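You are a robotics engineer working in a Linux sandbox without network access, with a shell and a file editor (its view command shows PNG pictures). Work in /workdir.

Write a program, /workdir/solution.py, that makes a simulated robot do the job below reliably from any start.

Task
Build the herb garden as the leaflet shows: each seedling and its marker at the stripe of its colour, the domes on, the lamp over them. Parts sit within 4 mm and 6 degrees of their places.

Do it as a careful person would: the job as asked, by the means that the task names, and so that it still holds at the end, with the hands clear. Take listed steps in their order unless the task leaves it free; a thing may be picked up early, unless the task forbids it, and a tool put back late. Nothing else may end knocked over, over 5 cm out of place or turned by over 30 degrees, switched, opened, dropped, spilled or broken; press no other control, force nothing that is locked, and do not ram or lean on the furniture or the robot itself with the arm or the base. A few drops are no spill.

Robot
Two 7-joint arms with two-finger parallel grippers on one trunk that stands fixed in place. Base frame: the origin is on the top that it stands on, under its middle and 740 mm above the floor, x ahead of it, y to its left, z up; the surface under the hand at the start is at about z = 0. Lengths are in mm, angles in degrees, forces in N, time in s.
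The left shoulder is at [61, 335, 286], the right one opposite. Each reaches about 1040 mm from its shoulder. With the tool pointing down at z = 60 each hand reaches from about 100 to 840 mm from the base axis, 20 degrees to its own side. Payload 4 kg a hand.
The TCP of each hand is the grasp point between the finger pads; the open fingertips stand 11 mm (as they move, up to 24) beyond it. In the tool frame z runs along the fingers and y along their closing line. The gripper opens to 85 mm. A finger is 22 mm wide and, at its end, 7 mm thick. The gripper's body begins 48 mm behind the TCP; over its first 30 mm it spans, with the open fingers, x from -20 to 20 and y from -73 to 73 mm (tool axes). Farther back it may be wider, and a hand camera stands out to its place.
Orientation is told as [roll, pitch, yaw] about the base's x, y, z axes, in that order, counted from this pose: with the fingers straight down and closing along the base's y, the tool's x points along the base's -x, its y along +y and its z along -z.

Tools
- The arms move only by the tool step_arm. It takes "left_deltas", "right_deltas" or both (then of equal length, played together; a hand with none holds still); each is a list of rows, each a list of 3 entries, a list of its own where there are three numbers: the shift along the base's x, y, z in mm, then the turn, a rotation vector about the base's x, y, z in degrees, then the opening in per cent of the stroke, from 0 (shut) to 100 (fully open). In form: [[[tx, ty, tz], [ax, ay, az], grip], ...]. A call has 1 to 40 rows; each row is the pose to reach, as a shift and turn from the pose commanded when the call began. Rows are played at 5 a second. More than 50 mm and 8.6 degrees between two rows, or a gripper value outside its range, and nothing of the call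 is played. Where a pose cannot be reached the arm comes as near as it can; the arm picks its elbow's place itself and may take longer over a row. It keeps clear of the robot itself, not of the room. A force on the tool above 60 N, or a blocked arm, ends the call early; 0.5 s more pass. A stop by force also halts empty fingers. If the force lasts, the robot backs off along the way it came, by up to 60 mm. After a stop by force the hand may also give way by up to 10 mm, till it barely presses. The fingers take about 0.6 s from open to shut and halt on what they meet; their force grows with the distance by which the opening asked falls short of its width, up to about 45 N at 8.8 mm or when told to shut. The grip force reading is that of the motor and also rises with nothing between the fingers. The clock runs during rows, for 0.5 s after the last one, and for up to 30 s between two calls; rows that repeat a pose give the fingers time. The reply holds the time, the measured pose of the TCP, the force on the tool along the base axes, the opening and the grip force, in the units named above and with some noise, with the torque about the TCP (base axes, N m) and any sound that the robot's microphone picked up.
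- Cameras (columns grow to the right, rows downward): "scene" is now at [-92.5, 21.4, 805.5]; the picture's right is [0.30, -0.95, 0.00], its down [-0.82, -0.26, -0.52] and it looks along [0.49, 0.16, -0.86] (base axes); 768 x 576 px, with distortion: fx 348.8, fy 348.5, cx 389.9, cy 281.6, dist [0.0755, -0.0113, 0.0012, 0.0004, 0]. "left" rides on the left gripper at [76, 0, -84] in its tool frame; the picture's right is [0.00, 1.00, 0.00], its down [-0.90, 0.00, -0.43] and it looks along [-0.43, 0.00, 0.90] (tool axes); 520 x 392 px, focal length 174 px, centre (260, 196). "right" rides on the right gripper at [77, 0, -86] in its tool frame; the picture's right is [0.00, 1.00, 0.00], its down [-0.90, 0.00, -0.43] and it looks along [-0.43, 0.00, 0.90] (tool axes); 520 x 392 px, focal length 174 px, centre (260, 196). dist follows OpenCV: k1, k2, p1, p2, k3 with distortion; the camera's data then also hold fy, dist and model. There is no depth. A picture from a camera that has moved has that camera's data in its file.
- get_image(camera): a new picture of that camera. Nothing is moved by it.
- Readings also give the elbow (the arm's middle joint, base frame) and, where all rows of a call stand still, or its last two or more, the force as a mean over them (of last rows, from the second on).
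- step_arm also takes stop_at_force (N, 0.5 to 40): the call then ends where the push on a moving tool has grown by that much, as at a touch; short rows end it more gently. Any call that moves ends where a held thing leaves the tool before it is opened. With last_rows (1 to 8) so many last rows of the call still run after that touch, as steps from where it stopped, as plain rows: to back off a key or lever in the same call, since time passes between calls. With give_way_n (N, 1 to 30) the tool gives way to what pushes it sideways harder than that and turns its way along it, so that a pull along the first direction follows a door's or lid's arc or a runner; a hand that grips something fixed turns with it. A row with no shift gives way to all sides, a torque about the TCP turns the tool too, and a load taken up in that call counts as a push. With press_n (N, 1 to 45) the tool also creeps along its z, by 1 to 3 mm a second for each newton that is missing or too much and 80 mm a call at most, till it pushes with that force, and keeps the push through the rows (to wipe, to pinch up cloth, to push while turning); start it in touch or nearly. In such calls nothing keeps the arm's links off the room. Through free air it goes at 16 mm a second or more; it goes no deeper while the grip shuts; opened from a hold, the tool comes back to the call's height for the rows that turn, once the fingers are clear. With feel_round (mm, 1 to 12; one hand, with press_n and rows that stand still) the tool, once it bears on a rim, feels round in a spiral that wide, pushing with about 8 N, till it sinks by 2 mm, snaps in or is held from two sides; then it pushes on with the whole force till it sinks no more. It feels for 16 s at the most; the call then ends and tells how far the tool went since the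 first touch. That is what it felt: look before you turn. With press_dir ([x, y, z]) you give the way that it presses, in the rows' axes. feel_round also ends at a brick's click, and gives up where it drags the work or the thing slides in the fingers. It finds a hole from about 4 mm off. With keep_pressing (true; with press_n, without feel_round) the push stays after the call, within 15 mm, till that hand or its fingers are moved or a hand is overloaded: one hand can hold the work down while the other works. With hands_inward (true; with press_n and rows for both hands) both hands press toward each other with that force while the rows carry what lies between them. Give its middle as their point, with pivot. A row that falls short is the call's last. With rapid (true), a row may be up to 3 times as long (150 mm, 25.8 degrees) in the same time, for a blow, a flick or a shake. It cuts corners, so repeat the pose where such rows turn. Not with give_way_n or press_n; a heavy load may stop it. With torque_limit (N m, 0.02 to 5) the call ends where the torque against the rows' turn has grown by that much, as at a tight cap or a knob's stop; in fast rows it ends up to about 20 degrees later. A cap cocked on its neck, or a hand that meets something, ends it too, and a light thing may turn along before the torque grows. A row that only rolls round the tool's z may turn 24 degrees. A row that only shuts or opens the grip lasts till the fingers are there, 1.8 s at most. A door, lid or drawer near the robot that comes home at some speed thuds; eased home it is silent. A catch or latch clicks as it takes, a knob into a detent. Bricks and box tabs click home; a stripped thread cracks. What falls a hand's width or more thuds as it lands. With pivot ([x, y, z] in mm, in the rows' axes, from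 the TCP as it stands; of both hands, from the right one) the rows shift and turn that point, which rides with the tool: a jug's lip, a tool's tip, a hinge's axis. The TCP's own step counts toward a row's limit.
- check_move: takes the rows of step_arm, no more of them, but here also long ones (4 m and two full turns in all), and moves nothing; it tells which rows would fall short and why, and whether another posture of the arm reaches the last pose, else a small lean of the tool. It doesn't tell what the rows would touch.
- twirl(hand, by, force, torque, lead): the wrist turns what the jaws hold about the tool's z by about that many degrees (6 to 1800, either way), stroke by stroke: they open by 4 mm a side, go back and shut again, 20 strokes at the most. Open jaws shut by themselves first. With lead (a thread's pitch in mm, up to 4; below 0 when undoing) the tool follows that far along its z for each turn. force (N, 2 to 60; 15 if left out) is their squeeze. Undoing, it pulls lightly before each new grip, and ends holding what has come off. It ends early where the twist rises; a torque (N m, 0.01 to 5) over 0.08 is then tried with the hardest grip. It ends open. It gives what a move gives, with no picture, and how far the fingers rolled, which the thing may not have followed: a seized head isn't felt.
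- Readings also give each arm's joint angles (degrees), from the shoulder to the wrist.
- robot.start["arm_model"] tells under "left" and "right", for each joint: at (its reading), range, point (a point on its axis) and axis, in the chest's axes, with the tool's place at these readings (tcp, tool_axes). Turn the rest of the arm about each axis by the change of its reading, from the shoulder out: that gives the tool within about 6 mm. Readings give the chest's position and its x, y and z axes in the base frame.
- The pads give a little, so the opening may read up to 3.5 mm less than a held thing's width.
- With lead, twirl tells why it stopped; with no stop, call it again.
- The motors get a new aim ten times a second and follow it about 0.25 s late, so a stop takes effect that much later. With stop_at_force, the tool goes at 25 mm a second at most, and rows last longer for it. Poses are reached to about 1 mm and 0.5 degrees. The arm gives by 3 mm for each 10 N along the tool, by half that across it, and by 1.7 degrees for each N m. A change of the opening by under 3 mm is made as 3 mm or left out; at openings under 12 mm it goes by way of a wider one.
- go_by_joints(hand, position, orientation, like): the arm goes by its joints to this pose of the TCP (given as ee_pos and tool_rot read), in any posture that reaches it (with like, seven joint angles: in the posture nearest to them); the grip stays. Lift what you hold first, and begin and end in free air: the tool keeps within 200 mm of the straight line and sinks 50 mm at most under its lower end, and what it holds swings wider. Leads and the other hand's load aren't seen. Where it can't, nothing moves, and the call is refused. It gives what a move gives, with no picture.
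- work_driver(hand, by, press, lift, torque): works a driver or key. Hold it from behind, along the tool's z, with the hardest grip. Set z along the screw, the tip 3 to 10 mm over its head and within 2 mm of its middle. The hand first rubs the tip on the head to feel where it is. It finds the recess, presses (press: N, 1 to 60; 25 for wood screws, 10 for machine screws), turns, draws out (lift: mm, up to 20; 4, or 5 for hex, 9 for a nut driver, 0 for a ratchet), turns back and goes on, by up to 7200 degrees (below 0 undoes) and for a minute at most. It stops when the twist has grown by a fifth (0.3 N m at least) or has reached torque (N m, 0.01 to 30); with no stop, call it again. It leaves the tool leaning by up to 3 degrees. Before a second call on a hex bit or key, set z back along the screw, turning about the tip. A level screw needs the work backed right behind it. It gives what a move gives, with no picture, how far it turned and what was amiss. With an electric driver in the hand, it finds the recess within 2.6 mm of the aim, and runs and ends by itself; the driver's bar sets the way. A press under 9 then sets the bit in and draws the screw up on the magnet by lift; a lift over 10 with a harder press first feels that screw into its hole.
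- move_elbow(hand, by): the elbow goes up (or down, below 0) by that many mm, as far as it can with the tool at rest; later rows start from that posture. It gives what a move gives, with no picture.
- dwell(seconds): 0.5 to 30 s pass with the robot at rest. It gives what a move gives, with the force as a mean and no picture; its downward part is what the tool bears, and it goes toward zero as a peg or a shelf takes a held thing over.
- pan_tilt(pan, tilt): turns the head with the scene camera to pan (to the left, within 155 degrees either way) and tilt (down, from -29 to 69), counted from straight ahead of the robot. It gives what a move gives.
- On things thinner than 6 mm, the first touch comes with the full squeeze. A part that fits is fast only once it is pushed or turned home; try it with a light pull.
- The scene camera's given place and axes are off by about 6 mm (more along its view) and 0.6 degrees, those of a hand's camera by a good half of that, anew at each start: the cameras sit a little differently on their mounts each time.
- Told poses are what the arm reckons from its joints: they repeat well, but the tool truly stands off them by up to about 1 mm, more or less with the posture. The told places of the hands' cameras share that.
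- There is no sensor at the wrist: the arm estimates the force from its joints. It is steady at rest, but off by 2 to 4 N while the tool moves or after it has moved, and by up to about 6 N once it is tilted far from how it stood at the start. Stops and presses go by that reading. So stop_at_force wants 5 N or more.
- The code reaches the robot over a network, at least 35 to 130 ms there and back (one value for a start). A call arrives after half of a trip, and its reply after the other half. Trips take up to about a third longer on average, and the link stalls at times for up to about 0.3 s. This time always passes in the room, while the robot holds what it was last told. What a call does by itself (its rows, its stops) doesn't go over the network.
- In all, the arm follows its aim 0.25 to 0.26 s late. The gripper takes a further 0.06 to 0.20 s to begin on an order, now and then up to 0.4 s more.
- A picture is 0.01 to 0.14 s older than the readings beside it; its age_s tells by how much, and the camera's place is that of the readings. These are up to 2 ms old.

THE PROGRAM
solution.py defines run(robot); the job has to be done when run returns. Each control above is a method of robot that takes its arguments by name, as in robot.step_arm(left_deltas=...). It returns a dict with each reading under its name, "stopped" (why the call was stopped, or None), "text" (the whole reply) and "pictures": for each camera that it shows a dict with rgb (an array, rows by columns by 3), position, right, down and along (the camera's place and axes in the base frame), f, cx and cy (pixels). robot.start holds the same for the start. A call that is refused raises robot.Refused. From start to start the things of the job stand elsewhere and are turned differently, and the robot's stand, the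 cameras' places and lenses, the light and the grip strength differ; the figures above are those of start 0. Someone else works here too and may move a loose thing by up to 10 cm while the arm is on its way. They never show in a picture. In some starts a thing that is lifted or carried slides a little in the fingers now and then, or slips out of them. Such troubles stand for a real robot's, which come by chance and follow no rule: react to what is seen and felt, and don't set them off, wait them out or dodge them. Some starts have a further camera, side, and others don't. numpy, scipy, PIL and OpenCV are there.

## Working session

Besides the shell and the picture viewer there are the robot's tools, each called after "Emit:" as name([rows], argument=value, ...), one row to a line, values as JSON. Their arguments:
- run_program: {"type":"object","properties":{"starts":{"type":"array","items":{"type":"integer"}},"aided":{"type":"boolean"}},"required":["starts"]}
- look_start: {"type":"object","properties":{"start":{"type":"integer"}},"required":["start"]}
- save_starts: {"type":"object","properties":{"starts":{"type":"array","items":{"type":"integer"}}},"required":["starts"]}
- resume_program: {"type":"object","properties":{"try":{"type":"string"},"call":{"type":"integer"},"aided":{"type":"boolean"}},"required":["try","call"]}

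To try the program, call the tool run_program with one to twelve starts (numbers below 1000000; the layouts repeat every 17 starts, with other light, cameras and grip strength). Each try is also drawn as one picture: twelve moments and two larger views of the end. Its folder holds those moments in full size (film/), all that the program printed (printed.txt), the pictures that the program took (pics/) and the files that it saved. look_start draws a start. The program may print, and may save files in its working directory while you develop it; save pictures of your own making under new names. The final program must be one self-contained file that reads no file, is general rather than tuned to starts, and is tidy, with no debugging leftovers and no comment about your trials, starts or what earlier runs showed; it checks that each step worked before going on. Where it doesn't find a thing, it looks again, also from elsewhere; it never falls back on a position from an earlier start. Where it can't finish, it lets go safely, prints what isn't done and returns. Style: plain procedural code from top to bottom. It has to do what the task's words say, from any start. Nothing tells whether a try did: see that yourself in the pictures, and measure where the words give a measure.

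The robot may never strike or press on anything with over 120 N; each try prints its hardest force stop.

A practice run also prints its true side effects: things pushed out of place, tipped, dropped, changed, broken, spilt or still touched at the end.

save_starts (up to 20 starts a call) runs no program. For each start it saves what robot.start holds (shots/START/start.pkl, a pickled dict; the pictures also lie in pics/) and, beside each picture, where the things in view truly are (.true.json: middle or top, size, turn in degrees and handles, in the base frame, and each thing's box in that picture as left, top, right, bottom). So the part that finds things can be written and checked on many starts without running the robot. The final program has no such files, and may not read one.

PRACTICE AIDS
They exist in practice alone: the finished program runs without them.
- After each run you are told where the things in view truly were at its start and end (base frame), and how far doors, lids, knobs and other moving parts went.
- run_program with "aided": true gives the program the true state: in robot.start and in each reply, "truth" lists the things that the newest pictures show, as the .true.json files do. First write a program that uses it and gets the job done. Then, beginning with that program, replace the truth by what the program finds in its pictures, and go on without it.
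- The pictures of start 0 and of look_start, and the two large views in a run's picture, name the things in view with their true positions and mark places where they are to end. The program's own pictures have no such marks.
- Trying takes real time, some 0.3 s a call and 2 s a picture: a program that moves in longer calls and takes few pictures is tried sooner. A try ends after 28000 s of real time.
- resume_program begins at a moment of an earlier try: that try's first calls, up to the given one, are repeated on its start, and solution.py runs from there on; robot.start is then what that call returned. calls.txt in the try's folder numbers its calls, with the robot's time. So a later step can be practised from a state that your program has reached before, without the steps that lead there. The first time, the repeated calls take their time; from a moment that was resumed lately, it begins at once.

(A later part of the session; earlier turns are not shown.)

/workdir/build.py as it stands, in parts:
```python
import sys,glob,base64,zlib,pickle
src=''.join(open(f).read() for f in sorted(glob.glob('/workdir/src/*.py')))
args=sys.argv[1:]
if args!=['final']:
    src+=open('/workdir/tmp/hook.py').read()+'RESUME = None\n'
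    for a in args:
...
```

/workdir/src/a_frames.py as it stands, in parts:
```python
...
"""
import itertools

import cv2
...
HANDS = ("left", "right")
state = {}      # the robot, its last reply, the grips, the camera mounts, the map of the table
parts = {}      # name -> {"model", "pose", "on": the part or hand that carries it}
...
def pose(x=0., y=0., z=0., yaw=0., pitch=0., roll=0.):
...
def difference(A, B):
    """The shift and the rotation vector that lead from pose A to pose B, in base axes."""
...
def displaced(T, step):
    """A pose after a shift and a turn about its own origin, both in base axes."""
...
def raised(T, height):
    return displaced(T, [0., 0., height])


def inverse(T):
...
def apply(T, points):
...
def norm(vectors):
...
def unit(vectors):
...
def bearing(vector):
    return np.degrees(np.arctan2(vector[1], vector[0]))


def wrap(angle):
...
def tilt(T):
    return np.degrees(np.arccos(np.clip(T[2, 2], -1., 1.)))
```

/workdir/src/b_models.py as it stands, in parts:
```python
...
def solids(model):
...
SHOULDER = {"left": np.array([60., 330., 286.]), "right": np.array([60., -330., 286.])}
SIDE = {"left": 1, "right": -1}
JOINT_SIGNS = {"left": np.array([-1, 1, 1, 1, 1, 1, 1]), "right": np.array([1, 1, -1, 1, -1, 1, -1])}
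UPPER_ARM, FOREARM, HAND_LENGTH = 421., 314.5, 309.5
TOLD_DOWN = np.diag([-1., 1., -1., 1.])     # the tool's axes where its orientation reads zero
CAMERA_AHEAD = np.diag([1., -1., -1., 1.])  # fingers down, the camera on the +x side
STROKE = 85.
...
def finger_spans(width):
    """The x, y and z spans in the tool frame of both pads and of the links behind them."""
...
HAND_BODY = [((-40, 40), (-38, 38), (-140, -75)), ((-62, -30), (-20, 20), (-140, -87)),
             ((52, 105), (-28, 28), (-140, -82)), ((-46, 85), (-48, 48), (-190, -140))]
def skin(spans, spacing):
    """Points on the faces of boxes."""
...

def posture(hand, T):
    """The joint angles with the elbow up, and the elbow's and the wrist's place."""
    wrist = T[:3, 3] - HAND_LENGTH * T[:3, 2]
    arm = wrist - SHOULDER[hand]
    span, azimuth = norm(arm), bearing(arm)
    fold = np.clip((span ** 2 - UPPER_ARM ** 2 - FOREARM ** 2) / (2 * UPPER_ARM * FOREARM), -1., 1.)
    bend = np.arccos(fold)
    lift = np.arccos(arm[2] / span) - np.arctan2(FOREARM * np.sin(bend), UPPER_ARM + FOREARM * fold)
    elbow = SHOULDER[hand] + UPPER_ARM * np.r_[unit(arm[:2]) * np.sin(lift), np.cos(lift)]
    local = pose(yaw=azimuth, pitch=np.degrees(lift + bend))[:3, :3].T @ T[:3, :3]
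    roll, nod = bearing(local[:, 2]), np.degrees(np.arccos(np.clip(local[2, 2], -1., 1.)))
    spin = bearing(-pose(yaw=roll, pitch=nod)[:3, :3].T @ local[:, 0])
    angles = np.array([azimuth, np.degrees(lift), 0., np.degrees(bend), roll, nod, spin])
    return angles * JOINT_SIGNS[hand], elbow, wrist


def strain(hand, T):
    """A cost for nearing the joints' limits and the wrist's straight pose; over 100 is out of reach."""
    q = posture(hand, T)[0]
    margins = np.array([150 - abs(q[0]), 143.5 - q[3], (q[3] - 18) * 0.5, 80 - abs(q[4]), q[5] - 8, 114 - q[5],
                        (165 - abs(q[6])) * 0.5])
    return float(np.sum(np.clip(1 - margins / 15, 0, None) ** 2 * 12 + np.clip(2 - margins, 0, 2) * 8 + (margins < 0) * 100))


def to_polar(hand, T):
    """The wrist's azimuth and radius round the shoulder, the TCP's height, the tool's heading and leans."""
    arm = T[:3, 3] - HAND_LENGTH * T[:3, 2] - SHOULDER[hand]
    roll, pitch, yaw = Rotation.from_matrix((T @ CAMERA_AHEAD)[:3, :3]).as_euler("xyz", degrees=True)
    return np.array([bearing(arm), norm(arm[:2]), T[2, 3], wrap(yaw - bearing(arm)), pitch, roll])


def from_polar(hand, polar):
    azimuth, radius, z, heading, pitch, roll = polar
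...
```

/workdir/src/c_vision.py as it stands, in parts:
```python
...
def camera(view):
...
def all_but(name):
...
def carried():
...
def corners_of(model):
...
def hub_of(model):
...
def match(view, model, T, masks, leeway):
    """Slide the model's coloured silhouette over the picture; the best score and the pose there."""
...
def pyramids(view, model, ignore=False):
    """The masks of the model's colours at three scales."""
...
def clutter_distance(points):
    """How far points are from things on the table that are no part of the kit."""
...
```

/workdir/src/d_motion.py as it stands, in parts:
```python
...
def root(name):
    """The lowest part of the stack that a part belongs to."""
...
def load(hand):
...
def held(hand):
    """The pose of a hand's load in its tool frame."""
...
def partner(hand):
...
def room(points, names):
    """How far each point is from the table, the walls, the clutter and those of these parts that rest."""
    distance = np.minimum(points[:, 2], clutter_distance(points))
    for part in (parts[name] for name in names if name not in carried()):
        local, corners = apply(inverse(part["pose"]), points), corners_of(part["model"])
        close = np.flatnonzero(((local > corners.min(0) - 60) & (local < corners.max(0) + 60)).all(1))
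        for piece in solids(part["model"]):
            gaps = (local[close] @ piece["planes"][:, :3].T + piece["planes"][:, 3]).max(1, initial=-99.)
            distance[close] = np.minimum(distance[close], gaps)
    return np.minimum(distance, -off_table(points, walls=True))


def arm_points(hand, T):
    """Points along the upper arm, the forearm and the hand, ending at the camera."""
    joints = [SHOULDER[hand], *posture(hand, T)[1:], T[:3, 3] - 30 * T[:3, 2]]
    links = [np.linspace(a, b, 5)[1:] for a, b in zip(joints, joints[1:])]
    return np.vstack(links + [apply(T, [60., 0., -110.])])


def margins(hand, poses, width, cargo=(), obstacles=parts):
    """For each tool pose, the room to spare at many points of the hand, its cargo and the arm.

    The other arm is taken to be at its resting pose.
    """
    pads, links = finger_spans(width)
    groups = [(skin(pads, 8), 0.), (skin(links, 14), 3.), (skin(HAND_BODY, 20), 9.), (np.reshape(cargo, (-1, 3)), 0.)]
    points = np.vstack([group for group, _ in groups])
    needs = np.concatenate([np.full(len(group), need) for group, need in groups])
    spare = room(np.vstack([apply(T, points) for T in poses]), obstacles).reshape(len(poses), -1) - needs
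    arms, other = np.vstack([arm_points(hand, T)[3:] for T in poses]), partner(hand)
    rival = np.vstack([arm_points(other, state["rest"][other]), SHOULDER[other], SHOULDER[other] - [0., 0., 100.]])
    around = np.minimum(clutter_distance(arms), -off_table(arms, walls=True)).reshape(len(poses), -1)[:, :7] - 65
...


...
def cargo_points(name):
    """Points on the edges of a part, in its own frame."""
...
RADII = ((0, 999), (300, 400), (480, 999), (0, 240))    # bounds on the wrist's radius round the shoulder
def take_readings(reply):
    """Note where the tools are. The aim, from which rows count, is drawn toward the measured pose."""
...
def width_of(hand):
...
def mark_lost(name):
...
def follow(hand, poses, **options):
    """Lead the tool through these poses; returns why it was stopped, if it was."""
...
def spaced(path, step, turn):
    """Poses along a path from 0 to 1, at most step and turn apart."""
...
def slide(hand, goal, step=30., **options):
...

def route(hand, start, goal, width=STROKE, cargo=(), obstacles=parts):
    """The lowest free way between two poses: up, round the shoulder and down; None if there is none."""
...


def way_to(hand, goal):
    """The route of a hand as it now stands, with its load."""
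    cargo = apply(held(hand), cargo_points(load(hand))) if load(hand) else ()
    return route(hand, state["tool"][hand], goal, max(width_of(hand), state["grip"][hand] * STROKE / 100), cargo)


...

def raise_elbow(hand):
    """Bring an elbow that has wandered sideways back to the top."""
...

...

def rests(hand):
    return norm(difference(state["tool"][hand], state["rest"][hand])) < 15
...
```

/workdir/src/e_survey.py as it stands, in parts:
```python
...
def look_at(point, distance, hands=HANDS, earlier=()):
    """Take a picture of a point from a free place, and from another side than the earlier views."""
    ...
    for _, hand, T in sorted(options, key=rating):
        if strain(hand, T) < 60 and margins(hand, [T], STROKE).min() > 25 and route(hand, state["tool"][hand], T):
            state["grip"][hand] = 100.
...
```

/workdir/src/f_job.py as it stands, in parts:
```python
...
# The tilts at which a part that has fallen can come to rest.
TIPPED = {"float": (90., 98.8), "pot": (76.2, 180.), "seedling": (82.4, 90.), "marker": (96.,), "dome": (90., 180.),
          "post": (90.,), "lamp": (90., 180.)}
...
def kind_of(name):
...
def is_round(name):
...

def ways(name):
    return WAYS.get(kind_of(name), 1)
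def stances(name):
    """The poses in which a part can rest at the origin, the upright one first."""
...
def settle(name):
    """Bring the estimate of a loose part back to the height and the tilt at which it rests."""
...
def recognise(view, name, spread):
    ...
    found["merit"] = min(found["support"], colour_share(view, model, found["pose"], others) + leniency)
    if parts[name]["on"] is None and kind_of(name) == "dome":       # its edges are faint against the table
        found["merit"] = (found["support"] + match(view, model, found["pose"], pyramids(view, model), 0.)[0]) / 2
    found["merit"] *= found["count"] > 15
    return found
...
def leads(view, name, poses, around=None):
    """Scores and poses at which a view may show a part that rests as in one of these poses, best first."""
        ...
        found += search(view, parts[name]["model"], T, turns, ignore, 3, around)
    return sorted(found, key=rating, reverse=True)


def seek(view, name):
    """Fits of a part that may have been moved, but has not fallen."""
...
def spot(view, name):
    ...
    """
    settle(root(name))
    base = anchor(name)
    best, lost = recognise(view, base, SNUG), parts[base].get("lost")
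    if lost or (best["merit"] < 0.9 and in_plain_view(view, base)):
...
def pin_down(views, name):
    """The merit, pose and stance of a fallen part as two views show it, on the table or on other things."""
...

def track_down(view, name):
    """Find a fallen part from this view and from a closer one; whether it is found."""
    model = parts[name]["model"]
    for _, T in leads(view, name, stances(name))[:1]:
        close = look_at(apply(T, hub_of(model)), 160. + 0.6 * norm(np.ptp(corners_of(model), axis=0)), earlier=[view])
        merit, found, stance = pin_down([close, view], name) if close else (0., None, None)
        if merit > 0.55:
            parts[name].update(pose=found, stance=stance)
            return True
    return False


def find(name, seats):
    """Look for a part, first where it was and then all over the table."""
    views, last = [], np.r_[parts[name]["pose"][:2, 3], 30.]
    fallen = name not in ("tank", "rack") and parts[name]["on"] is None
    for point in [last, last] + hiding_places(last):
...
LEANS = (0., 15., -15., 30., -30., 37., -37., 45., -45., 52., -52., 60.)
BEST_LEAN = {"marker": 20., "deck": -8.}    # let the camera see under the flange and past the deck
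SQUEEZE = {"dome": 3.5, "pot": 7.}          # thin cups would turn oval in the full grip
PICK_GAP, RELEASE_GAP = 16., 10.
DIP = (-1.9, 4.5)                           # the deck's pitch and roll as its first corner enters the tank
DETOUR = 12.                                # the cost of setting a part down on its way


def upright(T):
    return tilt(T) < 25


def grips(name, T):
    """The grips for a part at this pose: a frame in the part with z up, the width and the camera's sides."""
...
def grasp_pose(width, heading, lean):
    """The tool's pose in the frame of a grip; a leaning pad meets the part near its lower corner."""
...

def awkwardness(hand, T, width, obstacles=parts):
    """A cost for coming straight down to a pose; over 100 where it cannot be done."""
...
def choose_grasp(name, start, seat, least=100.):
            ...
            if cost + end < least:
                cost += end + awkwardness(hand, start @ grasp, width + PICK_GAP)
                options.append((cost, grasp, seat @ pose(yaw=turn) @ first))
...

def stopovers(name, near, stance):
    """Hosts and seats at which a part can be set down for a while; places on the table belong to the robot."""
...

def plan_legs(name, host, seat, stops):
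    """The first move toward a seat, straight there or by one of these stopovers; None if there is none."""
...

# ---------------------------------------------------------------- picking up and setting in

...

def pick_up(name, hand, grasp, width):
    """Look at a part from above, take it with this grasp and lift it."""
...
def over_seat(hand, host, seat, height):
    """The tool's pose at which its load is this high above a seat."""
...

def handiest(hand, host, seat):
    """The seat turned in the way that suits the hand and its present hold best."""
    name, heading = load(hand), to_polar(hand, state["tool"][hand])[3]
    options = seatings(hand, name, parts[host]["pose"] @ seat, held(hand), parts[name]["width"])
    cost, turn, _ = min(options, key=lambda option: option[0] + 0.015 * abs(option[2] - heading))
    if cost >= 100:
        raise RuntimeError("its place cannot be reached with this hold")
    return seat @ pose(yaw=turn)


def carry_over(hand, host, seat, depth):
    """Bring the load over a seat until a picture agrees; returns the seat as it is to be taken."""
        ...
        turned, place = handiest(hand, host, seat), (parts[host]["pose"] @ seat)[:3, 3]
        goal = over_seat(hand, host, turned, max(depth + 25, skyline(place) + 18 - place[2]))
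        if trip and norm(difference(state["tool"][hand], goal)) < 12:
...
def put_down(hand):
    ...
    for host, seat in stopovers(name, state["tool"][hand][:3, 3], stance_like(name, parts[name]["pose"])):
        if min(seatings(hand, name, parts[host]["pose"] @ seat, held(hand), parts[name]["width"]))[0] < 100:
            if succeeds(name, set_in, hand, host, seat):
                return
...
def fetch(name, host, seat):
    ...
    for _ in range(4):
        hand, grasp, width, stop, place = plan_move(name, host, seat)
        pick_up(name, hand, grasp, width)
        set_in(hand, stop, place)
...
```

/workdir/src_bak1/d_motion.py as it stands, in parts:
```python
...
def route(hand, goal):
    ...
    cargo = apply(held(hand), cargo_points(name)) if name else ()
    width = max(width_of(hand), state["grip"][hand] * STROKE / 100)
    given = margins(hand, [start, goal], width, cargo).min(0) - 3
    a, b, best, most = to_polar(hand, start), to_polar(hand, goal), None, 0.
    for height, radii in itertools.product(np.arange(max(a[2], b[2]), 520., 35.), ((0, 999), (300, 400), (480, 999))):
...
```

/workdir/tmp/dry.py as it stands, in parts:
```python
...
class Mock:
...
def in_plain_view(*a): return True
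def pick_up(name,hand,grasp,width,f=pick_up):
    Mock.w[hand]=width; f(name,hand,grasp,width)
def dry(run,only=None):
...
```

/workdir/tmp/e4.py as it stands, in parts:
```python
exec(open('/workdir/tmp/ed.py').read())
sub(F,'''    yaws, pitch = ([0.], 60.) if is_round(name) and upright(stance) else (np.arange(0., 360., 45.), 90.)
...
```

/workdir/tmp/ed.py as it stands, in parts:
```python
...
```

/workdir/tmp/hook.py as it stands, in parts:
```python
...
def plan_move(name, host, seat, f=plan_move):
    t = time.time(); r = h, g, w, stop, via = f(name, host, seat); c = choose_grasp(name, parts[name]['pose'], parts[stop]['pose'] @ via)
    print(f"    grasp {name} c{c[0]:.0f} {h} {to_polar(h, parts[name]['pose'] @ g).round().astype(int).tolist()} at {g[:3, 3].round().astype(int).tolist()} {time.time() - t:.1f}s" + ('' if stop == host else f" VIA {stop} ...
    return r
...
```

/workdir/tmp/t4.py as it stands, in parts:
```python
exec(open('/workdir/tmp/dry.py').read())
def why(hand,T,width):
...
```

```bash
cd /workdir && grep -l "move_elbow" runs/*/calls.txt | head; cat > tmp/t21.py <<'E'
exec(open('/workdir/tmp/dev.py').read())
import re
nums=lambda s:[float(x) for x in re.findall(r'-?\d+\.?\d*',s)]
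allr=[]
for run in sys.argv[1:]:
    last={}; rows=[]
    for l in open(run+'/log.txt'):
        m=re.match(r'  #(\d+) (\w+) (\w) t\d+ n(\d+) \[(.*?)\] \[(.*?)\] .* q\[(.*?)\]',l)
        if not m: continue
        h='left' if m[3]=='l' else 'right'; T=pose(*nums(m[5]),*nums(m[6])[::-1])@TOLD_DOWN; q=np.array(nums(m[7]))
        a=q*JOINT_SIGNS[h]; e=SHOULDER[h]+421*np.array([np.sin(np.radians(a[1]))*np.cos(np.radians(a[0])),np.sin(np.radians(a[1]))*np.sin(np.radians(a[0])),np.cos(np.radians(a[1]))])
        d=e-posture(h,T)[1]; rows.append((norm(d),d[1]*SIDE[h],int(m[1]),int(m[4]),last.get(h,0),180-tilt(T),e[1]*SIDE[h])); last[h]=norm(d)
    r=np.array(rows); k=r[:,0].argmax(); k2=r[:,1].argmax()
    print(run[-12:],'n>100:',(r[:,0]>100).sum(),'max',r[k].round().astype(int).tolist(),'outward',r[k2].round().astype(int).tolist(),'gobj',open(run+'/log.txt').read().count('go_b'))
E
python3 tmp/t21.py runs/022_* runs/023_start104 runs/023_start112 runs/023_start108
```

```text
runs/005_start1/calls.txt
/022_start47 n>100: 26 max [184, -167, 296, 16, 171, 15, 243] outward [72, 67, 204, 2, 72, 15, 325] gobj 5
/022_start50 n>100: 7 max [144, 27, 30, 16, 77, 0, 106] outward [95, 86, 122, 2, 95, 14, 371] gobj 5
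/022_start51 n>100: 29 max [398, 346, 32, 20, 35, 1, 662] outward [398, 346, 32, 20, 35, 1, 662] gobj 6
/022_start53 n>100: 54 max [180, -64, 59, 18, 160, 37, 531] outward [125, 88, 260, 16, 41, 0, 404] gobj 6
/022_start58 n>100: 34 max [259, 216, 44, 1, 259, 0, 530] outward [259, 216, 44, 1, 259, 0, 530] gobj 7
/022_start59 n>100: 12 max [121, -117, 176, 6, 119, 0, 244] outward [59, 54, 216, 6, 57, 15, 327] gobj 4
/022_start60 n>100: 38 max [156, 32, 30, 16, 90, 0, 120] outward [118, 82, 41, 37, 24, 0, 391] gobj 5
/022_start61 n>100: 4 max [338, 292, 42, 1, 337, 0, 607] outward [338, 292, 42, 1, 337, 0, 607] gobj 5
/022_start62 n>100: 2 max [280, 234, 32, 19, 8, 0, 550] outward [280, 234, 41, 1, 280, 0, 550] gobj 4
/022_start63 n>100: 24 max [152, -75, 35, 16, 85, 0, -10] outward [43, 41, 25, 8, 15, 0, 369] gobj 5
/022_start65 n>100: 7 max [129, 14, 42, 9, 121, 15, 70] outward [89, 85, 121, 20, 78, 30, 375] gobj 5
/022_start66 n>100: 17 max [168, -149, 109, 11, 153, 37, 283] outward [102, 69, 201, 1, 102, 0, 384] gobj 6
023_start104 n>100: 67 max [419, 364, 199, 19, 93, 0, 679] outward [419, 364, 199, 19, 93, 0, 679] gobj 17
023_start112 n>100: 39 max [357, 308, 32, 20, 43, 0, 625] outward [357, 308, 32, 20, 43, 0, 625] gobj 15
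023_start108 n>100: 28 max [199, 55, 318, 18, 181, 45, 679] outward [153, 147, 228, 37, 2, 15, 521] gobj 12
```

```bash
cd /workdir && grep -n "move_elbow" runs/005_start1/calls.txt | head -5 | cut -c1-200; grep -n -i -A2 "elbow" runs/005_start1/printed.txt | head -30 | cut -c1-220; grep -B2 -A2 "#32 " runs/022_start51/log.txt | cut -c1-170;  grep -B3 -A1 "#199 " runs/023_start104/log.txt | grep "#" | cut -c1-170; python3 - <<'E'
import pickle
d=pickle.load(open('/workdir/shots/1/start.pkl','rb'))
for j in d['arm_model']['right']['joints'] if 'joints' in d['arm_model']['right'] else d['arm_model']['right']: print(j)
E
```

```text
13:13 38.2 s move_elbow
13:left_elbow: [104.9, 361.0, 702.9]
14-right_ee_pos: [476.3, -261.5, 306.8]
15-right_tool_rot: [0.0, 0.0, 0.1]
--
21:right_elbow: [238.0, -466.1, 641.9]
22-chest position: [0.0, -0.1, 285.8]
23-chest axes: [[1.0, 0.0001, 0.0], [-0.0001, 1.0, 0.0], [0.0, 0.0, 1.0]]
--
55:left_elbow: [104.9, 361.0, 702.9]
56-right_ee_pos: [350.1, -399.3, 199.9]
57-right_tool_rot: [-0.1, 0.0, 179.9]
--
63:right_elbow: [128.8, -280.0, 698.0]
64-right hand out of reach, approached as far as the arm can: row 1
65-chest position: [0.0, -0.1, 285.8]
--
68:    elbow swivel 12 [128.8, -280.0, 698.0] wall 37.5
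69-right t 39.0 to [ 350.5 -400.3  200. ] err [0.5 0.7 0. ] [ 0.1  0.1 -0.1] F [-0.2, 0.2, 0.2] w 85.2 0.1 [41.7, 11.0, 64.8, 122.4, -12.5, 53.6, 30.1] None []
70-right t 39.8 to [ 351.  -400.6  200. ] err [0. 1. 0.] [ 0.1  0.1 -0. ] F [-0.2, 0.4, 0.0] w 85.2 0.1 [41.7, 11.0, 64.8, 122.4, -12.5, 53.6, 30.1] None []
  #30 step l t90 n29 [316.0, 202.3, 190.0] [0.2, 0.0, -79.8] F[2.0, -0.1, 1.2] w85.1 f0.1 q[68, 7, 46, 125, -7, 50, -118] 
  #31 picture left
  #32 step l t95 n20 [246.6, 552.9, 339.7] [0.2, 0.5, 169.8] F[0.8, -0.1, -0.6] w85.1 f0.0 q[74, -55, 51, 104, 42, 110, -10] 
  #33 step r t100 n24 [323.8, 199.6, 191.0] [0.0, 0.2, -140.0] F[-0.4, -0.5, 0.1] w85.1 f0.1 q[59, 44, -9, 63, 6, 73, -27] 
  #34 picture right
  #199 step l t565 n19 [246.2, 552.3, 339.9] [0.1, 0.1, 170.3] F[2.0, -0.3, 0.1] w66.4 f0.1 q[78, -58, 48, 104, 44, 115, -15] 
  #200 step r t568 n12 [516.8, -414.5, 124.7] [0.1, -0.1, -116.4] F[0.6, -1.0, 0.4] w63.6 f0.0 q[0, 33, 16, 99, -11, 50, 84] 
at
range
point
axis
slides
tcp
tool_axes
```

```bash
cd /workdir && cat > tmp/t22.py <<'E'
exec(open('/workdir/tmp/dev.py').read())
import re
nums=lambda s:[float(x) for x in re.findall(r'-?\d+\.?\d*',s)]
n=0;tot=0
for run in sys.argv[1:]:
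    last={}
    for l in open(run+'/log.txt'):
        m=re.match(r'  #(\d+) (\w+) (\w) t\d+ n(\d+) \[(.*?)\] \[(.*?)\] .* w(\S+) f(\S+) q\[(.*?)\]',l)
        if not m: continue
        h='left' if m[3]=='l' else 'right'; T=pose(*nums(m[5]),*nums(m[6])[::-1])@TOLD_DOWN; q=np.array(nums(m[9]))
        a=q*JOINT_SIGNS[h]; e=SHOULDER[h]+421*np.array([np.sin(np.radians(a[1]))*np.cos(np.radians(a[0])),np.sin(np.radians(a[1]))*np.sin(np.radians(a[0])),np.cos(np.radians(a[1]))])
        d=e-posture(h,T)[1]; p=to_polar(h,T).round().astype(int)
        if h in last and m[2]=='step':
            tot+=int(m[4])>9
            if (d[1]*SIDE[h]>110 and d[1]*SIDE[h]>last[h][2][1]*SIDE[h]+50) or norm(d)>norm(last[h][2])+130:
                print(run[-3:],m[1],h[0],'L' if float(m[8])>2 else '-',last[h][0][:4].astype(int).tolist(),last[h][1][:5].tolist(),'->',q[:4].astype(int).tolist(),p[:5].tolist(),'out',int(d[1]*SIDE[h]),int(norm(d)))
        last[h]=q,p,d
print(tot)
E
python3 tmp/t22.py runs/021_* runs/022_* runs/023_* | cut -c1-150
```

```text
t46 32 l - [60, 7, 41, 125] [-24, 289, 190, 124, 0] -> [63, -44, 59, 104] [50, 290, 340, -60, 0] out 275 323
t51 32 l - [68, 7, 47, 126] [-27, 285, 190, 127, 0] -> [74, -55, 51, 104] [50, 290, 340, -60, 0] out 346 398
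t51 81 l L [73, 18, 17, 145] [-60, 225, 100, -115, 22] -> [12, 45, -76, 145] [-63, 216, 99, -111, 25] out 58 257
t51 235 l - [37, 9, 13, 124] [-27, 298, 180, 127, 0] -> [44, -24, 68, 104] [51, 290, 340, -61, 0] out 133 177
t53 362 l - [22, -15, -22, 111] [-54, 207, 342, 134, 0] -> [58, -37, 63, 104] [50, 290, 340, -60, 0] out 229 273
t54 69 r L [38, 46, -47, 97] [66, 473, 92, -10, 0] -> [-29, 50, -87, 122] [23, 323, 139, 134, 0] out 203 297
t47 293 r - [71, 33, 15, 92] [61, 488, 156, 67, 0] -> [23, 36, 62, 119] [-20, 367, 125, -24, 15] out -154 173
t51 32 l - [68, 7, 46, 125] [-27, 285, 190, 127, 0] -> [74, -55, 51, 104] [51, 290, 340, -61, 0] out 346 398
t58 32 l - [46, 0, 14, 132] [-32, 237, 190, 132, 0] -> [55, -35, 64, 104] [50, 290, 340, -60, 0] out 212 258
t58 39 r - [69, 37, 1, 59] [69, 564, 280, -109, 0] -> [46, 48, -50, 71] [69, 559, 190, 130, 0] out 23 134
t58 383 l - [12, -8, -11, 112] [-25, 243, 318, 86, 0] -> [49, -28, 67, 104] [51, 291, 340, -60, 0] out 163 207
t61 32 l - [68, 9, 44, 123] [-30, 300, 189, 130, 0] -> [65, -46, 57, 104] [50, 289, 340, -60, 0] out 290 337
t62 32 l - [44, 4, -15, 131] [-58, 250, 187, 139, -15] -> [58, -38, 62, 104] [51, 291, 340, -61, 0] out 234 280
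103 55 l - [32, 1, 22, 127] [-11, 260, 215, -149, 15] -> [62, 40, 64, 86] [-26, 491, 227, 106, -15] out -149 166
103 71 l - [64, 21, 62, 110] [-17, 369, 227, 17, -15] -> [98, -57, 58, 126] [20, 250, 227, -120, 0] out 354 407
103 116 l - [-12, -3, 21, 104] [35, 290, 340, -60, 0] -> [40, -20, -66, 132] [-128, 207, 214, -32, 15] out 59 150
103 122 l - [128, -9, 3, 133] [-124, 195, 224, -76, 15] -> [61, -25, 68, 104] [35, 290, 340, -60, 0] out 166 185
104 199 l - [94, 20, 50, 128] [-54, 303, 135, 113, -11] -> [78, -58, 48, 104] [50, 290, 340, -60, 0] out 363 418
104 265 r - [58, 68, 27, 64] [47, 627, 87, -140, -58] -> [-43, 45, -85, 102] [6, 396, 268, 71, -32] out 215 256
108 228 r - [11, 21, -1, 85] [11, 454, 280, -131, 0] -> [-46, 39, -51, 102] [-13, 433, 149, 133, -15] out 146 153
111 41 r - [8, 10, -27, 126] [32, 282, 171, -132, 0] -> [-31, 28, -86, 124] [33, 278, 190, 127, 0] out 123 189
112 32 l - [70, 9, 46, 124] [-30, 297, 190, 130, 0] -> [68, -49, 56, 104] [50, 291, 340, -60, 0] out 308 357
112 313 l L [-16, 44, 58, 132] [56, 318, 95, 79, 37] -> [61, 70, 87, 104] [-17, 461, 160, 122, -46] out -268 332
112 354 l - [39, 26, -21, 91] [-54, 454, 227, 114, 0] -> [38, 49, -66, 92] [-74, 476, 164, -86, 15] out 15 206
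112 791 l - [22, -1, 41, 123] [19, 268, 227, -79, 0] -> [19, 38, 58, 85] [15, 495, 226, 26, 0] out -135 148
114 172 l - [51, 15, 52, 132] [-9, 276, 139, -2, 1] -> [51, -30, 66, 104] [50, 290, 340, -60, 0] out 178 222
2539
```

```bash
cd /workdir && cat > tmp/e5.py <<'EOF'
exec(open('/workdir/tmp/ed.py').read())
sub(A,'''    return displaced(T, [0., 0., height])
''','''    return T + height * np.outer([0., 0., 1., 0.], [0., 0., 0., 1.])
''')
sub(A,'np.arctan2(vector[1], vector[0])','np.arctan2(vector[..., 1], vector[..., 0])')
sub(A,'np.clip(T[2, 2], -1., 1.)','np.clip(T[..., 2, 2], -1., 1.)')
between(B,'def posture(','def from_polar(','''def posture(hand, T):
    """The joint angles with the elbow up, and the elbow's and the wrist's place, for one pose or many."""
    wrist = T[..., :3, 3] - HAND_LENGTH * T[..., :3, 2]
    arm = wrist - SHOULDER[hand]
    span, out, up = norm(arm), unit(arm * [1., 1., 0.]), np.array([0., 0., 1.])
    fold = np.clip((span ** 2 - UPPER_ARM ** 2 - FOREARM ** 2) / (2 * UPPER_ARM * FOREARM), -1., 1.)
    bend = np.arccos(fold)
    lift = np.arccos(arm[..., 2] / span) - np.arctan2(FOREARM * np.sin(bend), UPPER_ARM + FOREARM * fold)
    upper, fore, under = (out * np.sin(angle)[..., None] + up * np.cos(angle)[..., None]
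                          for angle in (lift, lift + bend, lift + bend + np.pi / 2))
    local = np.stack([under, np.cross(up, out), fore], -2) @ T[..., :3, :3]
    angles = [bearing(arm), np.degrees(lift), 0 * lift, np.degrees(bend), bearing(local[..., 2]), tilt(local),
              -bearing(local[..., 2, :])]
    return np.stack(angles, -1) * JOINT_SIGNS[hand], SHOULDER[hand] + UPPER_ARM * upper, wrist


def strain(hand, T):
    """A cost for nearing the joints' limits and the wrist's straight pose; over 100 is out of reach."""
    q = np.moveaxis(posture(hand, T)[0], -1, 0)
    spare = np.array([150 - abs(q[0]), 143.5 - q[3], (q[3] - 18) * 0.5, 80 - abs(q[4]), q[5] - 8, 114 - q[5],
                      (165 - abs(q[6])) * 0.5])
    return np.sum(np.maximum(1 - spare / 15, 0) ** 2 * 12 + np.clip(2 - spare, 0, 2) * 8 + (spare < 0) * 100, 0)


def to_polar(hand, T):
    """The wrist's azimuth and radius round the shoulder, the TCP's height, the tool's heading and leans."""
    arm = T[..., :3, 3] - HAND_LENGTH * T[..., :3, 2] - SHOULDER[hand]
    pitch, roll = np.degrees([-np.arcsin(np.clip(T[..., 2, 0], -1., 1.)), np.arctan2(-T[..., 2, 1], -T[..., 2, 2])])
    return np.array([bearing(arm), norm(arm[..., :2]), T[..., 2, 3], wrap(bearing(T[..., 0]) - bearing(arm)), pitch, roll])


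''')
between(D,'def route(hand','def way_to(','''def routes(hand, start, goal, width=STROKE, cargo=(), obstacles=parts):
    """Free ways between two poses, each roomier than the last: up, round the shoulder and down."""
    given = margins(hand, [start, goal], width, cargo, obstacles).min(0) - 3
    a, b, most = to_polar(hand, start), to_polar(hand, goal), 0.
    for height, radii in itertools.product(np.arange(max(a[2], b[2]), 520., 35.), RADII):
        reach = np.sqrt(715 ** 2 - (height + 24) ** 2)
        vias = [np.r_[p[0], min(np.clip(p[1], *radii), reach), height, p[3:]] for p in (a, b)]
        poses = []
        for p, q in zip([a] + vias, vias + [b]):
            if norm(q - p) > 0.5:
                poses += spaced(lambda u: from_polar(hand, p + u * (q - p)), 36. if len(cargo) else 44., 7.5)
                poses.append(poses[-1])
        poses = poses[:-1] or [goal]
        if strain(hand, np.array(poses)).max() < 100 + strain(hand, start):
            spare = margins(hand, poses, width, cargo, obstacles).min(0)
            tightest = spare[spare < given].min(initial=20.)
            if tightest > most + 2:
                most = tightest
                yield poses
            if most >= 18:
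                return


''')
sub(D,'''    return route(hand, state["tool"][hand], goal, max(width_of(hand), state["grip"][hand] * STROKE / 100), cargo)
''','''    width = max(width_of(hand), state["grip"][hand] * STROKE / 100)
    return [None, *routes(hand, state["tool"][hand], goal, width, cargo)][-1]
''')
sub(D,'"""The route of a hand as it now stands, with its load."""','"""The best route of a hand as it now stands, with its load; None if there is none."""')
sub(E,'and route(hand, state["tool"][hand], T):','and any(routes(hand, state["tool"][hand], T)):')
sub(D,'''def arm_points(hand, T):
    """Points along the upper arm, the forearm and the hand, ending at the camera."""
    joints = [SHOULDER[hand], *posture(hand, T)[1:], T[:3, 3] - 30 * T[:3, 2]]
    links = [np.linspace(a, b, 5)[1:] for a, b in zip(joints, joints[1:])]
    return np.vstack(links + [apply(T, [60., 0., -110.])])
''','''def arm_points(hand, T):
    """Points along the upper arm, the forearm and the hand, ending at the camera."""
    joints = [SHOULDER[hand], *posture(hand, T)[1:], T[..., :3, 3] - 30 * T[..., :3, 2]]
    links = [a + share * (b - a) for a, b in zip(joints, joints[1:]) for share in (0.25, 0.5, 0.75, 1.)]
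    return np.stack(links + [T[..., :3, :] @ [60., 0., -110., 1.]], -2)


@functools.lru_cache(maxsize=200)
def hand_points(width):
    """Points on the hand in the tool frame, and the room that each of them needs."""
    pads, links = finger_spans(width)
    groups = [(skin(pads, 8), 0.), (skin(links, 14), 3.), (skin(HAND_BODY, 20), 9.)]
    return np.vstack([np.c_[points, np.full(len(points), need)] for points, need in groups])
''')
sub(D,'''    pads, links = finger_spans(width)
    groups = [(skin(pads, 8), 0.), (skin(links, 14), 3.), (skin(HAND_BODY, 20), 9.), (np.reshape(cargo, (-1, 3)), 0.)]
    points = np.vstack([group for group, _ in groups])
    needs = np.concatenate([np.full(len(group), need) for group, need in groups])
    spare = room(np.vstack([apply(T, points) for T in poses]), obstacles).reshape(len(poses), -1) - needs
    arms, other = np.vstack([arm_points(hand, T)[3:] for T in poses]), partner(hand)
''','''    points = np.vstack([hand_points(width), np.pad(np.reshape(cargo, (-1, 3)), ((0, 0), (0, 1)))])
    spare = room(np.vstack([apply(T, points[:, :3]) for T in poses]), obstacles).reshape(len(poses), -1) - points[:, 3]
    arms, other = arm_points(hand, np.array(poses))[:, 3:].reshape(-1, 3), partner(hand)
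''')
sub(D,'''    for part in (parts[name] for name in names if name not in carried()):
        local, corners = apply(inverse(part["pose"]), points), corners_of(part["model"])
        close = np.flatnonzero(((local > corners.min(0) - 60) & (local < corners.max(0) + 60)).all(1))
        for piece in solids(part["model"]):
            gaps = (local[close] @ piece["planes"][:, :3].T + piece["planes"][:, 3]).max(1, initial=-99.)
            distance[close] = np.minimum(distance[close], gaps)
''','''    x, y, z = np.ascontiguousarray(points.T)
    for part in (parts[name] for name in names if parts[name]["on"] not in HANDS):
        corners = apply(part["pose"], corners_of(part["model"]))
        low, high = corners.min(0) - 45, corners.max(0) + 45
        close = np.flatnonzero((x > low[0]) & (x < high[0]) & (y > low[1]) & (y < high[1]) & (z < high[2]))
        local = apply(inverse(part["pose"]), points[close])
        for piece in solids(part["model"]) if len(close) else ():
            gaps = (piece["planes"][:, :3] @ local.T + piece["planes"][:, 3:]).max(0)
            distance[close] = np.minimum(distance[close], gaps)
''')
sub(A,'import itertools\n','import functools\nimport itertools\nimport time\n')
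between(D,'def raise_elbow(','def rests(','''def elbow_astray(hand, inward, outward):
    """Whether the elbow has wandered from the top of its circle by more than this."""
    drift = np.array(state["reply"][hand + "_elbow"]) - posture(hand, state["tool"][hand])[1]
    return norm(drift) > inward or drift[1] * SIDE[hand] > outward


def go(hand, goal):
    """Follow a free route in short stretches, so that the elbow cannot swing out toward a wall unnoticed."""
    if elbow_astray(hand, 100., 45.) and not load(hand):
        high = raised(state["tool"][hand], max(0., 280. - state["tool"][hand][2, 3]))
        if strain(hand, high) < 100 and margins(hand, [high], STROKE).min() > 40:
            slide(hand, high, 44.)
            go_by_joints(hand, high)
    poses, stopped = way_to(hand, goal), None
    if poses is None:
        raise RuntimeError(f"no free way for the {hand} hand")
    for stretch in np.array_split(poses, 1 + len(poses) // 11):
        stopped = follow(hand, list(stretch))
        if stopped:
            break
        if elbow_astray(hand, 170., 70.):
            take_readings(state["robot"].move_elbow(hand=hand, by=150.))
    if stopped or norm(difference(state["tool"][hand], goal)[:3]) > 10:
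        raise RuntimeError(f"the {hand} hand did not arrive: {stopped or 'out of reach'}")


''')

sub(F,'''TIPPED = {"float": (90., 98.8), "pot": (76.2, 180.), "seedling": (82.4, 90.), "marker": (96.,),''','''TIPPED = {"float": (98.8, 90.), "pot": (76.5, 180.), "seedling": (90., 82.4), "marker": (96.5,),''')
sub(F,'''    if parts[name]["on"] is None and kind_of(name) == "dome":       # its edges are faint against the table
        found["merit"] = (found["support"] + match(view, model, found["pose"], pyramids(view, model), 0.)[0]) / 2
''','''    if parts[name]["on"] is None:       # a good silhouette makes up for faint edges or a side in the shade
        score = match(view, model, found["pose"], pyramids(view, model), 0.)[0]
        found["merit"] = max(found["merit"], (found["support"] + score) / 2 - 0.05)
''')
sub(F,'''    return sorted(found, key=rating, reverse=True)


def seek(''','''    hub = hub_of(parts[name]["model"])
    return sorted((lead for lead in found if clutter_distance(apply(lead[1], [hub])) > 0), key=rating, reverse=True)


def seek(''')
between(F,'def track_down(','def find(','''def track_down(view, name):
    """Find a fallen part from this view and from a closer one; whether it is found."""
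    part = parts[name]
    for _, T in leads(view, name, stances(name))[:1]:
        part["pose"], size = T, norm(np.ptp(corners_of(part["model"]), axis=0))
        looks = (look_at(apply(T, hub_of(part["model"])), far + size / 2, earlier=[view]) for far in (180., 230., 290.))
        close = next(filter(None, looks), None)
        merit, found, stance = pin_down([close, view], name) if close else (0., None, None)
        if merit > 0.52:
            spin = pose(yaw=(bearing(stance[2]) - 90) * (is_round(name) and not upright(stance)))
            part.update(pose=found @ spin, stance=stance @ spin)
            return True
    return False


''')
sub(F,'''    views, last = [], np.r_[parts[name]["pose"][:2, 3], 30.]
''','''    settle(root(name))
    views, last = [], np.r_[parts[name]["pose"][:2, 3], 30.]
''')
sub(F,'''def upright(T):
    return tilt(T) < 25


''','')
sub(F,'def ways(name):','''def upright(T):
    return tilt(T) < 25


def ways(name):''')
sub(F,'PICK_GAP, RELEASE_GAP = 16., 10.\n','PICK_GAPS, RELEASE_GAP = (16., 8.), 10.     # the narrow gap serves between close neighbours\n')
between(F,'def awkwardness(','def stopovers(','''def grasps(name, T):
    """The costs, tool poses in the part's frame, widths and gaps of all grasps for a part at this pose."""
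    rows = []
    for (rank, (grip, width, headings)), lean in itertools.product(enumerate(grips(name, T)), LEANS):
        off = abs(lean - BEST_LEAN.get(kind_of(name), 0.) * upright(T))
        rows += [(0.15 * off + 0.004 * off ** 2 + rank + PICK_GAPS[0] - gap, grip @ grasp_pose(width, heading, lean), width, gap)
                 for heading in headings for gap in PICK_GAPS]
    return [np.array(column) for column in zip(*rows)]


def effort(hand, T):
    """A cost, from the arm's posture, for coming straight down to these poses; over 100 is out of reach."""
    azimuth, radius = to_polar(hand, T)[:2]
    cost = np.maximum(strain(hand, T), strain(hand, raised(T, 90.)))
    return cost + 0.02 * np.maximum(radius - 480, 0) + 0.1 * np.maximum(abs(azimuth) - 55, 0)


def crowding(hand, T, opening, obstacles):
    """A cost for what stands near the way straight down to a pose; 100 where it is blocked."""
    if margins(hand, [T], opening, (), obstacles).min() < 0.3:
        return 100.
    spare = margins(hand, [raised(T, height) for height in (7., 35., 90., 150.)], opening, (), obstacles).min()
    return 100. if spare < 0.3 else 5 * max(0., 7. - spare)


def turns_of(name):
    return np.array([pose(yaw=turn) for turn in np.linspace(0., 360., ways(name), endpoint=False)])


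def seatings(hand, name, seat, tools, headings):
    """The costs and the tool's poses for setting a part down, by grasp and by the part's turn in its seat."""
    ends = seat @ turns_of(name) @ tools[:, None]
    lean = 180 - tilt(ends)
    costs = effort(hand, ends) + 0.02 * lean + 0.5 * np.maximum(lean - 45, 0) + 100 * (lean > 68)
    if name == "deck":
        costs += strain(hand, seat @ pose(0., 0., 0., 0., *DIP) @ tools[:, None])
    return costs + 0.015 * abs(to_polar(hand, ends)[3] - headings[:, None]), ends


def pairings(name, start, seat, least):
    """Ways to take a part and set it down, cheapest first by the arms' postures."""
    found = []
    for hand in HANDS if grips(name, start) else ():
        costs, tools, widths, gaps = grasps(name, start)
        picks, tried = start @ tools, np.reshape(state["tried"], (-1, 1, 4, 4))
        headings, now = to_polar(hand, picks)[3], to_polar(hand, state["tool"][hand])[3]
        costs += effort(hand, picks) + rests(hand) + 0.01 * abs(headings - now)
        costs += 3 * (norm((tried - picks) @ [30., 0., 50., 1.]) < 25).sum(0)
        near = np.flatnonzero(costs < least)
        totals, ends = seatings(hand, name, seat, tools[near], headings[near])
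        totals += costs[near, None]
        found += [(totals[k, turn], hand, tools[near[k]], widths[near[k]], gaps[near[k]], ends[k, turn])
                  for k, turn in np.argwhere(totals < least)]
    return sorted(found, key=rating)


def choose_grasp(name, start, seat, known, least=100.):
    """The cost, hand, grasp, width and gap that serve best at a part's start, on its way and at its seat, or None.

    known: the crowding at the poses that have been examined before.
    """
    best, dead_ends, others = None, 0, all_but(name)
    for cost, hand, grasp, width, gap, end in pairings(name, start, seat, least):
        if cost >= least or dead_ends > 5:
            break
        checks = {(hand, opening, np.rint(20 * T).astype(int).tobytes()): (T, opening, obstacles)
                  for T, opening, obstacles in ((start @ grasp, width + gap, parts), (end, width + RELEASE_GAP, others))}
        for key in sorted(checks, key=lambda key: key not in known):
            if cost < least and key not in known:
                known[key] = crowding(hand, *checks[key])
            cost += known.get(key, 0.)
        if cost < least:
            lifted, cargo = raised(start @ grasp, 70.), apply(inverse(grasp), cargo_points(name))
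            if (any(routes(hand, state["rest"][hand], lifted, width + gap))
                    and any(routes(hand, lifted, raised(end, 70.), width, cargo, others))):
                least, best = cost, (cost, hand, grasp, width, gap)
            else:
                dead_ends += 1
    return best


''')
between(F,'def plan_legs(','# ---------------------------------------------------------------- picking up','''def plan_legs(name, host, seat, stops, known):
    """The first move toward a seat, straight there or by one of these stopovers; None if there is none."""
    start, goal, begun = parts[name]["pose"], parts[host]["pose"] @ seat, time.process_time()
    best, target = choose_grasp(name, start, goal, known), (host, seat)
    least = best[0] - DETOUR if best else 200.
    for number, (stop, place) in enumerate(stops):
        if least < 12 + 15 * (not upright(start)) + number / 3 or time.process_time() > begun + PATIENCE:
            break
        there = parts[stop]["pose"] @ place
        second = choose_grasp(name, there, goal, known, min(least - 3, 100.))
        first = second and choose_grasp(name, start, there, known, min(least - second[0], 100.))
        if first:
            least, best, target = first[0] + second[0], first, (stop, place)
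    return best and best[1:] + target


def plan_move(name, host, seat):
    """The hand, grasp, width, gap, host and seat of a part's next move: to its place, or to a stopover.

    A part that has tipped over may first have to be laid where it can be stood up.
    """
    start, (standing, lying), known = parts[name]["pose"], (stances(name) * 2)[:2], {}
    near = (2 * start[:3, 3] + (parts[host]["pose"] @ seat)[:3, 3]) / 3
    stands = stopovers(name, near, standing)
    beds = [] if upright(start) else stopovers(name, near, lying)
    for goal, stops in [((host, seat), stands[:30] + beds + stands[30:])] + [(stand, beds) for stand in stands[:3] if beds]:
        plan = plan_legs(name, *goal, stops, known)
        if plan:
            return plan
    if parts[name]["on"] is None:
        mark_lost(name)
    raise RuntimeError("no hand can take it to its place")


''')
sub(F,'''DETOUR = 12.                                # the cost of setting a part down on its way
''','''DETOUR = 12.                                # the cost of setting a part down on its way
PATIENCE = 40.                              # seconds of thought about the stopovers toward one place
''')
sub(F,'def pick_up(name, hand, grasp, width):','def pick_up(name, hand, grasp, width, gap):')
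s=open('/workdir/src/'+F).read().replace('width + PICK_GAP)','width + gap)'); open('/workdir/src/'+F,'w').write(s)
sub(F,'''        hand, grasp, width, stop, place = plan_move(name, host, seat)
        pick_up(name, hand, grasp, width)''','''        hand, grasp, width, gap, stop, place = plan_move(name, host, seat)
        pick_up(name, hand, grasp, width, gap)''')
between(F,'def handiest(','def carry_over(','''def handiest(hand, host, seat):
    """The seat turned in the way that suits the hand and its present hold best; None if no way will do."""
    name, heading = load(hand), to_polar(hand, state["tool"][hand][None])[3]
    costs, ends = seatings(hand, name, parts[host]["pose"] @ seat, inverse(held(hand))[None], heading)
    costs = [cost + (cost < 100 and crowding(hand, end, parts[name]["width"] + RELEASE_GAP, all_but(name)))
             for cost, end in zip(costs[0], ends[0])]
    return seat @ turns_of(name)[np.argmin(costs)] if min(costs) < 100 else None


''')
sub(F,'''        goal = over_seat(hand, host, turned, max(''','''        if turned is None:
            raise RuntimeError("its place cannot be reached with this hold")
        goal = over_seat(hand, host, turned, max(''')
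sub(F,'''        if min(seatings(hand, name, parts[host]["pose"] @ seat, held(hand), parts[name]["width"]))[0] < 100:
''','''        if handiest(hand, host, seat) is not None:
''')
sub('/workdir/tmp/hook.py','''r = h, g, w, stop, via = f(name, host, seat); c = choose_grasp(name, parts[name]['pose'], parts[stop]['pose'] @ via)''','''r = h, g, w, gap, stop, via = f(name, host, seat); t -= time.time(); c = choose_grasp(name, parts[name]['pose'], parts[stop]['pose'] @ via, {}); t += time.time()''')
sub('/workdir/tmp/hook.py','''{time.time() - t:.1f}s" + ('' if stop == host''','''w{w:.0f}+{gap:.0f} {time.time() - t:.1f}s" + ('' if via is seat''')
sub('/workdir/tmp/dry.py','''def pick_up(name,hand,grasp,width,f=pick_up):
    Mock.w[hand]=width; f(name,hand,grasp,width)''','''def pick_up(name,hand,grasp,width,gap,f=pick_up):
    Mock.w[hand]=width; f(name,hand,grasp,width,gap)''')
EOF
python3 tmp/e5.py && python3 build.py && cat > tmp/t23.py <<'E'
exec(open('/workdir/src_bak3/a_frames.py').read()+open('/workdir/src_bak3/b_models.py').read()); p0,t0=posture,to_polar
old=dict(globals()); g={}; exec(open('/workdir/src/a_frames.py').read()+open('/workdir/src/b_models.py').read(),g)
r=np.random.default_rng(0)
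for k in range(300):
    h=HANDS[k%2]; T=pose(*r.uniform([100,-500,0,-180,-60,-30],[600,500,300,180,60,30]))@CAMERA_AHEAD
    assert abs(wrap(p0(h,T)[0]-g['posture'](h,T)[0])).max()<1e-6 and abs(p0(h,T)[1]-g['posture'](h,T)[1]).max()<1e-6 and abs(t0(h,T)-g['to_polar'](h,T)).max()<1e-6,(p0(h,T),g['posture'](h,T))
print('same')
E
python3 tmp/t23.py; time python3 tmp/dry.py runs/022_start62 2>&1 | grep -E "grasp|FAIL|sim|rror|:" | cut -c1-130
```

```text
2016 lines
same
    grasp float c2 left [4, 382, 85, -57, 0, 0] at [0, 0, 84] w7+16 0.2s
    grasp deck c27 left [71, 282, 35, 15, 15, 0] at [-40, -37, 34] w6+16 4.1s VIA robot [200.0, 540.0, 0.0] -135 tilt 0
    grasp deck c26 left [30, 298, 35, -75, 30, 0] at [-40, -27, 35] w6+16 1.9s
    grasp pot 1 c11 left [-57, 487, 67, 82, 30, 0] at [5, 1, 67] w47+16 0.2s
    grasp pot 2 c9 left [-73, 374, 66, 48, 15, 0] at [2, -1, 66] w47+16 0.3s
    grasp pot 3 c7 left [-80, 480, 66, 72, 15, 0] at [2, -1, 66] w47+16 0.2s
    grasp basil seedling c8 right [50, 323, 72, 46, 0, 0] at [0, 0, 72] w38+16 0.2s
    grasp thyme seedling c8 right [5, 317, 74, -26, 15, 0] at [2, -1, 74] w38+16 0.2s
    grasp chives seedling c2 right [42, 440, 72, -113, 0, 0] at [0, 0, 72] w38+16 0.2s
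    grasp basil marker c24 left [-15, 347, 60, -74, 52, 0] at [15, 0, 53] w4+16 0.1s
    grasp thyme marker c14 left [19, 351, 63, -108, 30, 0] at [7, 0, 55] w4+16 0.0s
    grasp chives marker c7 left [10, 339, 63, -99, 30, 0] at [7, 0, 55] w4+16 0.0s
    grasp dome 1 c8 right [31, 347, 41, 48, 0, 0] at [0, 0, 42] w57+16 0.2s
    grasp dome 2 c4 right [23, 447, 41, 44, 0, 0] at [0, 0, 42] w57+16 0.2s
    grasp dome 3 c4 right [39, 542, 41, 36, 0, 0] at [0, 0, 42] w57+16 0.2s
    grasp post c2 left [44, 462, 172, -44, 0, 0] at [0, 0, 166] w14+16 0.0s
    grasp lamp c2 left [-22, 410, 27, -62, 0, 0] at [32, 0, 27] w32+16 0.5s
  sim 460
real	0m14.420s
user	0m14.619s
sys	0m0.088s
```

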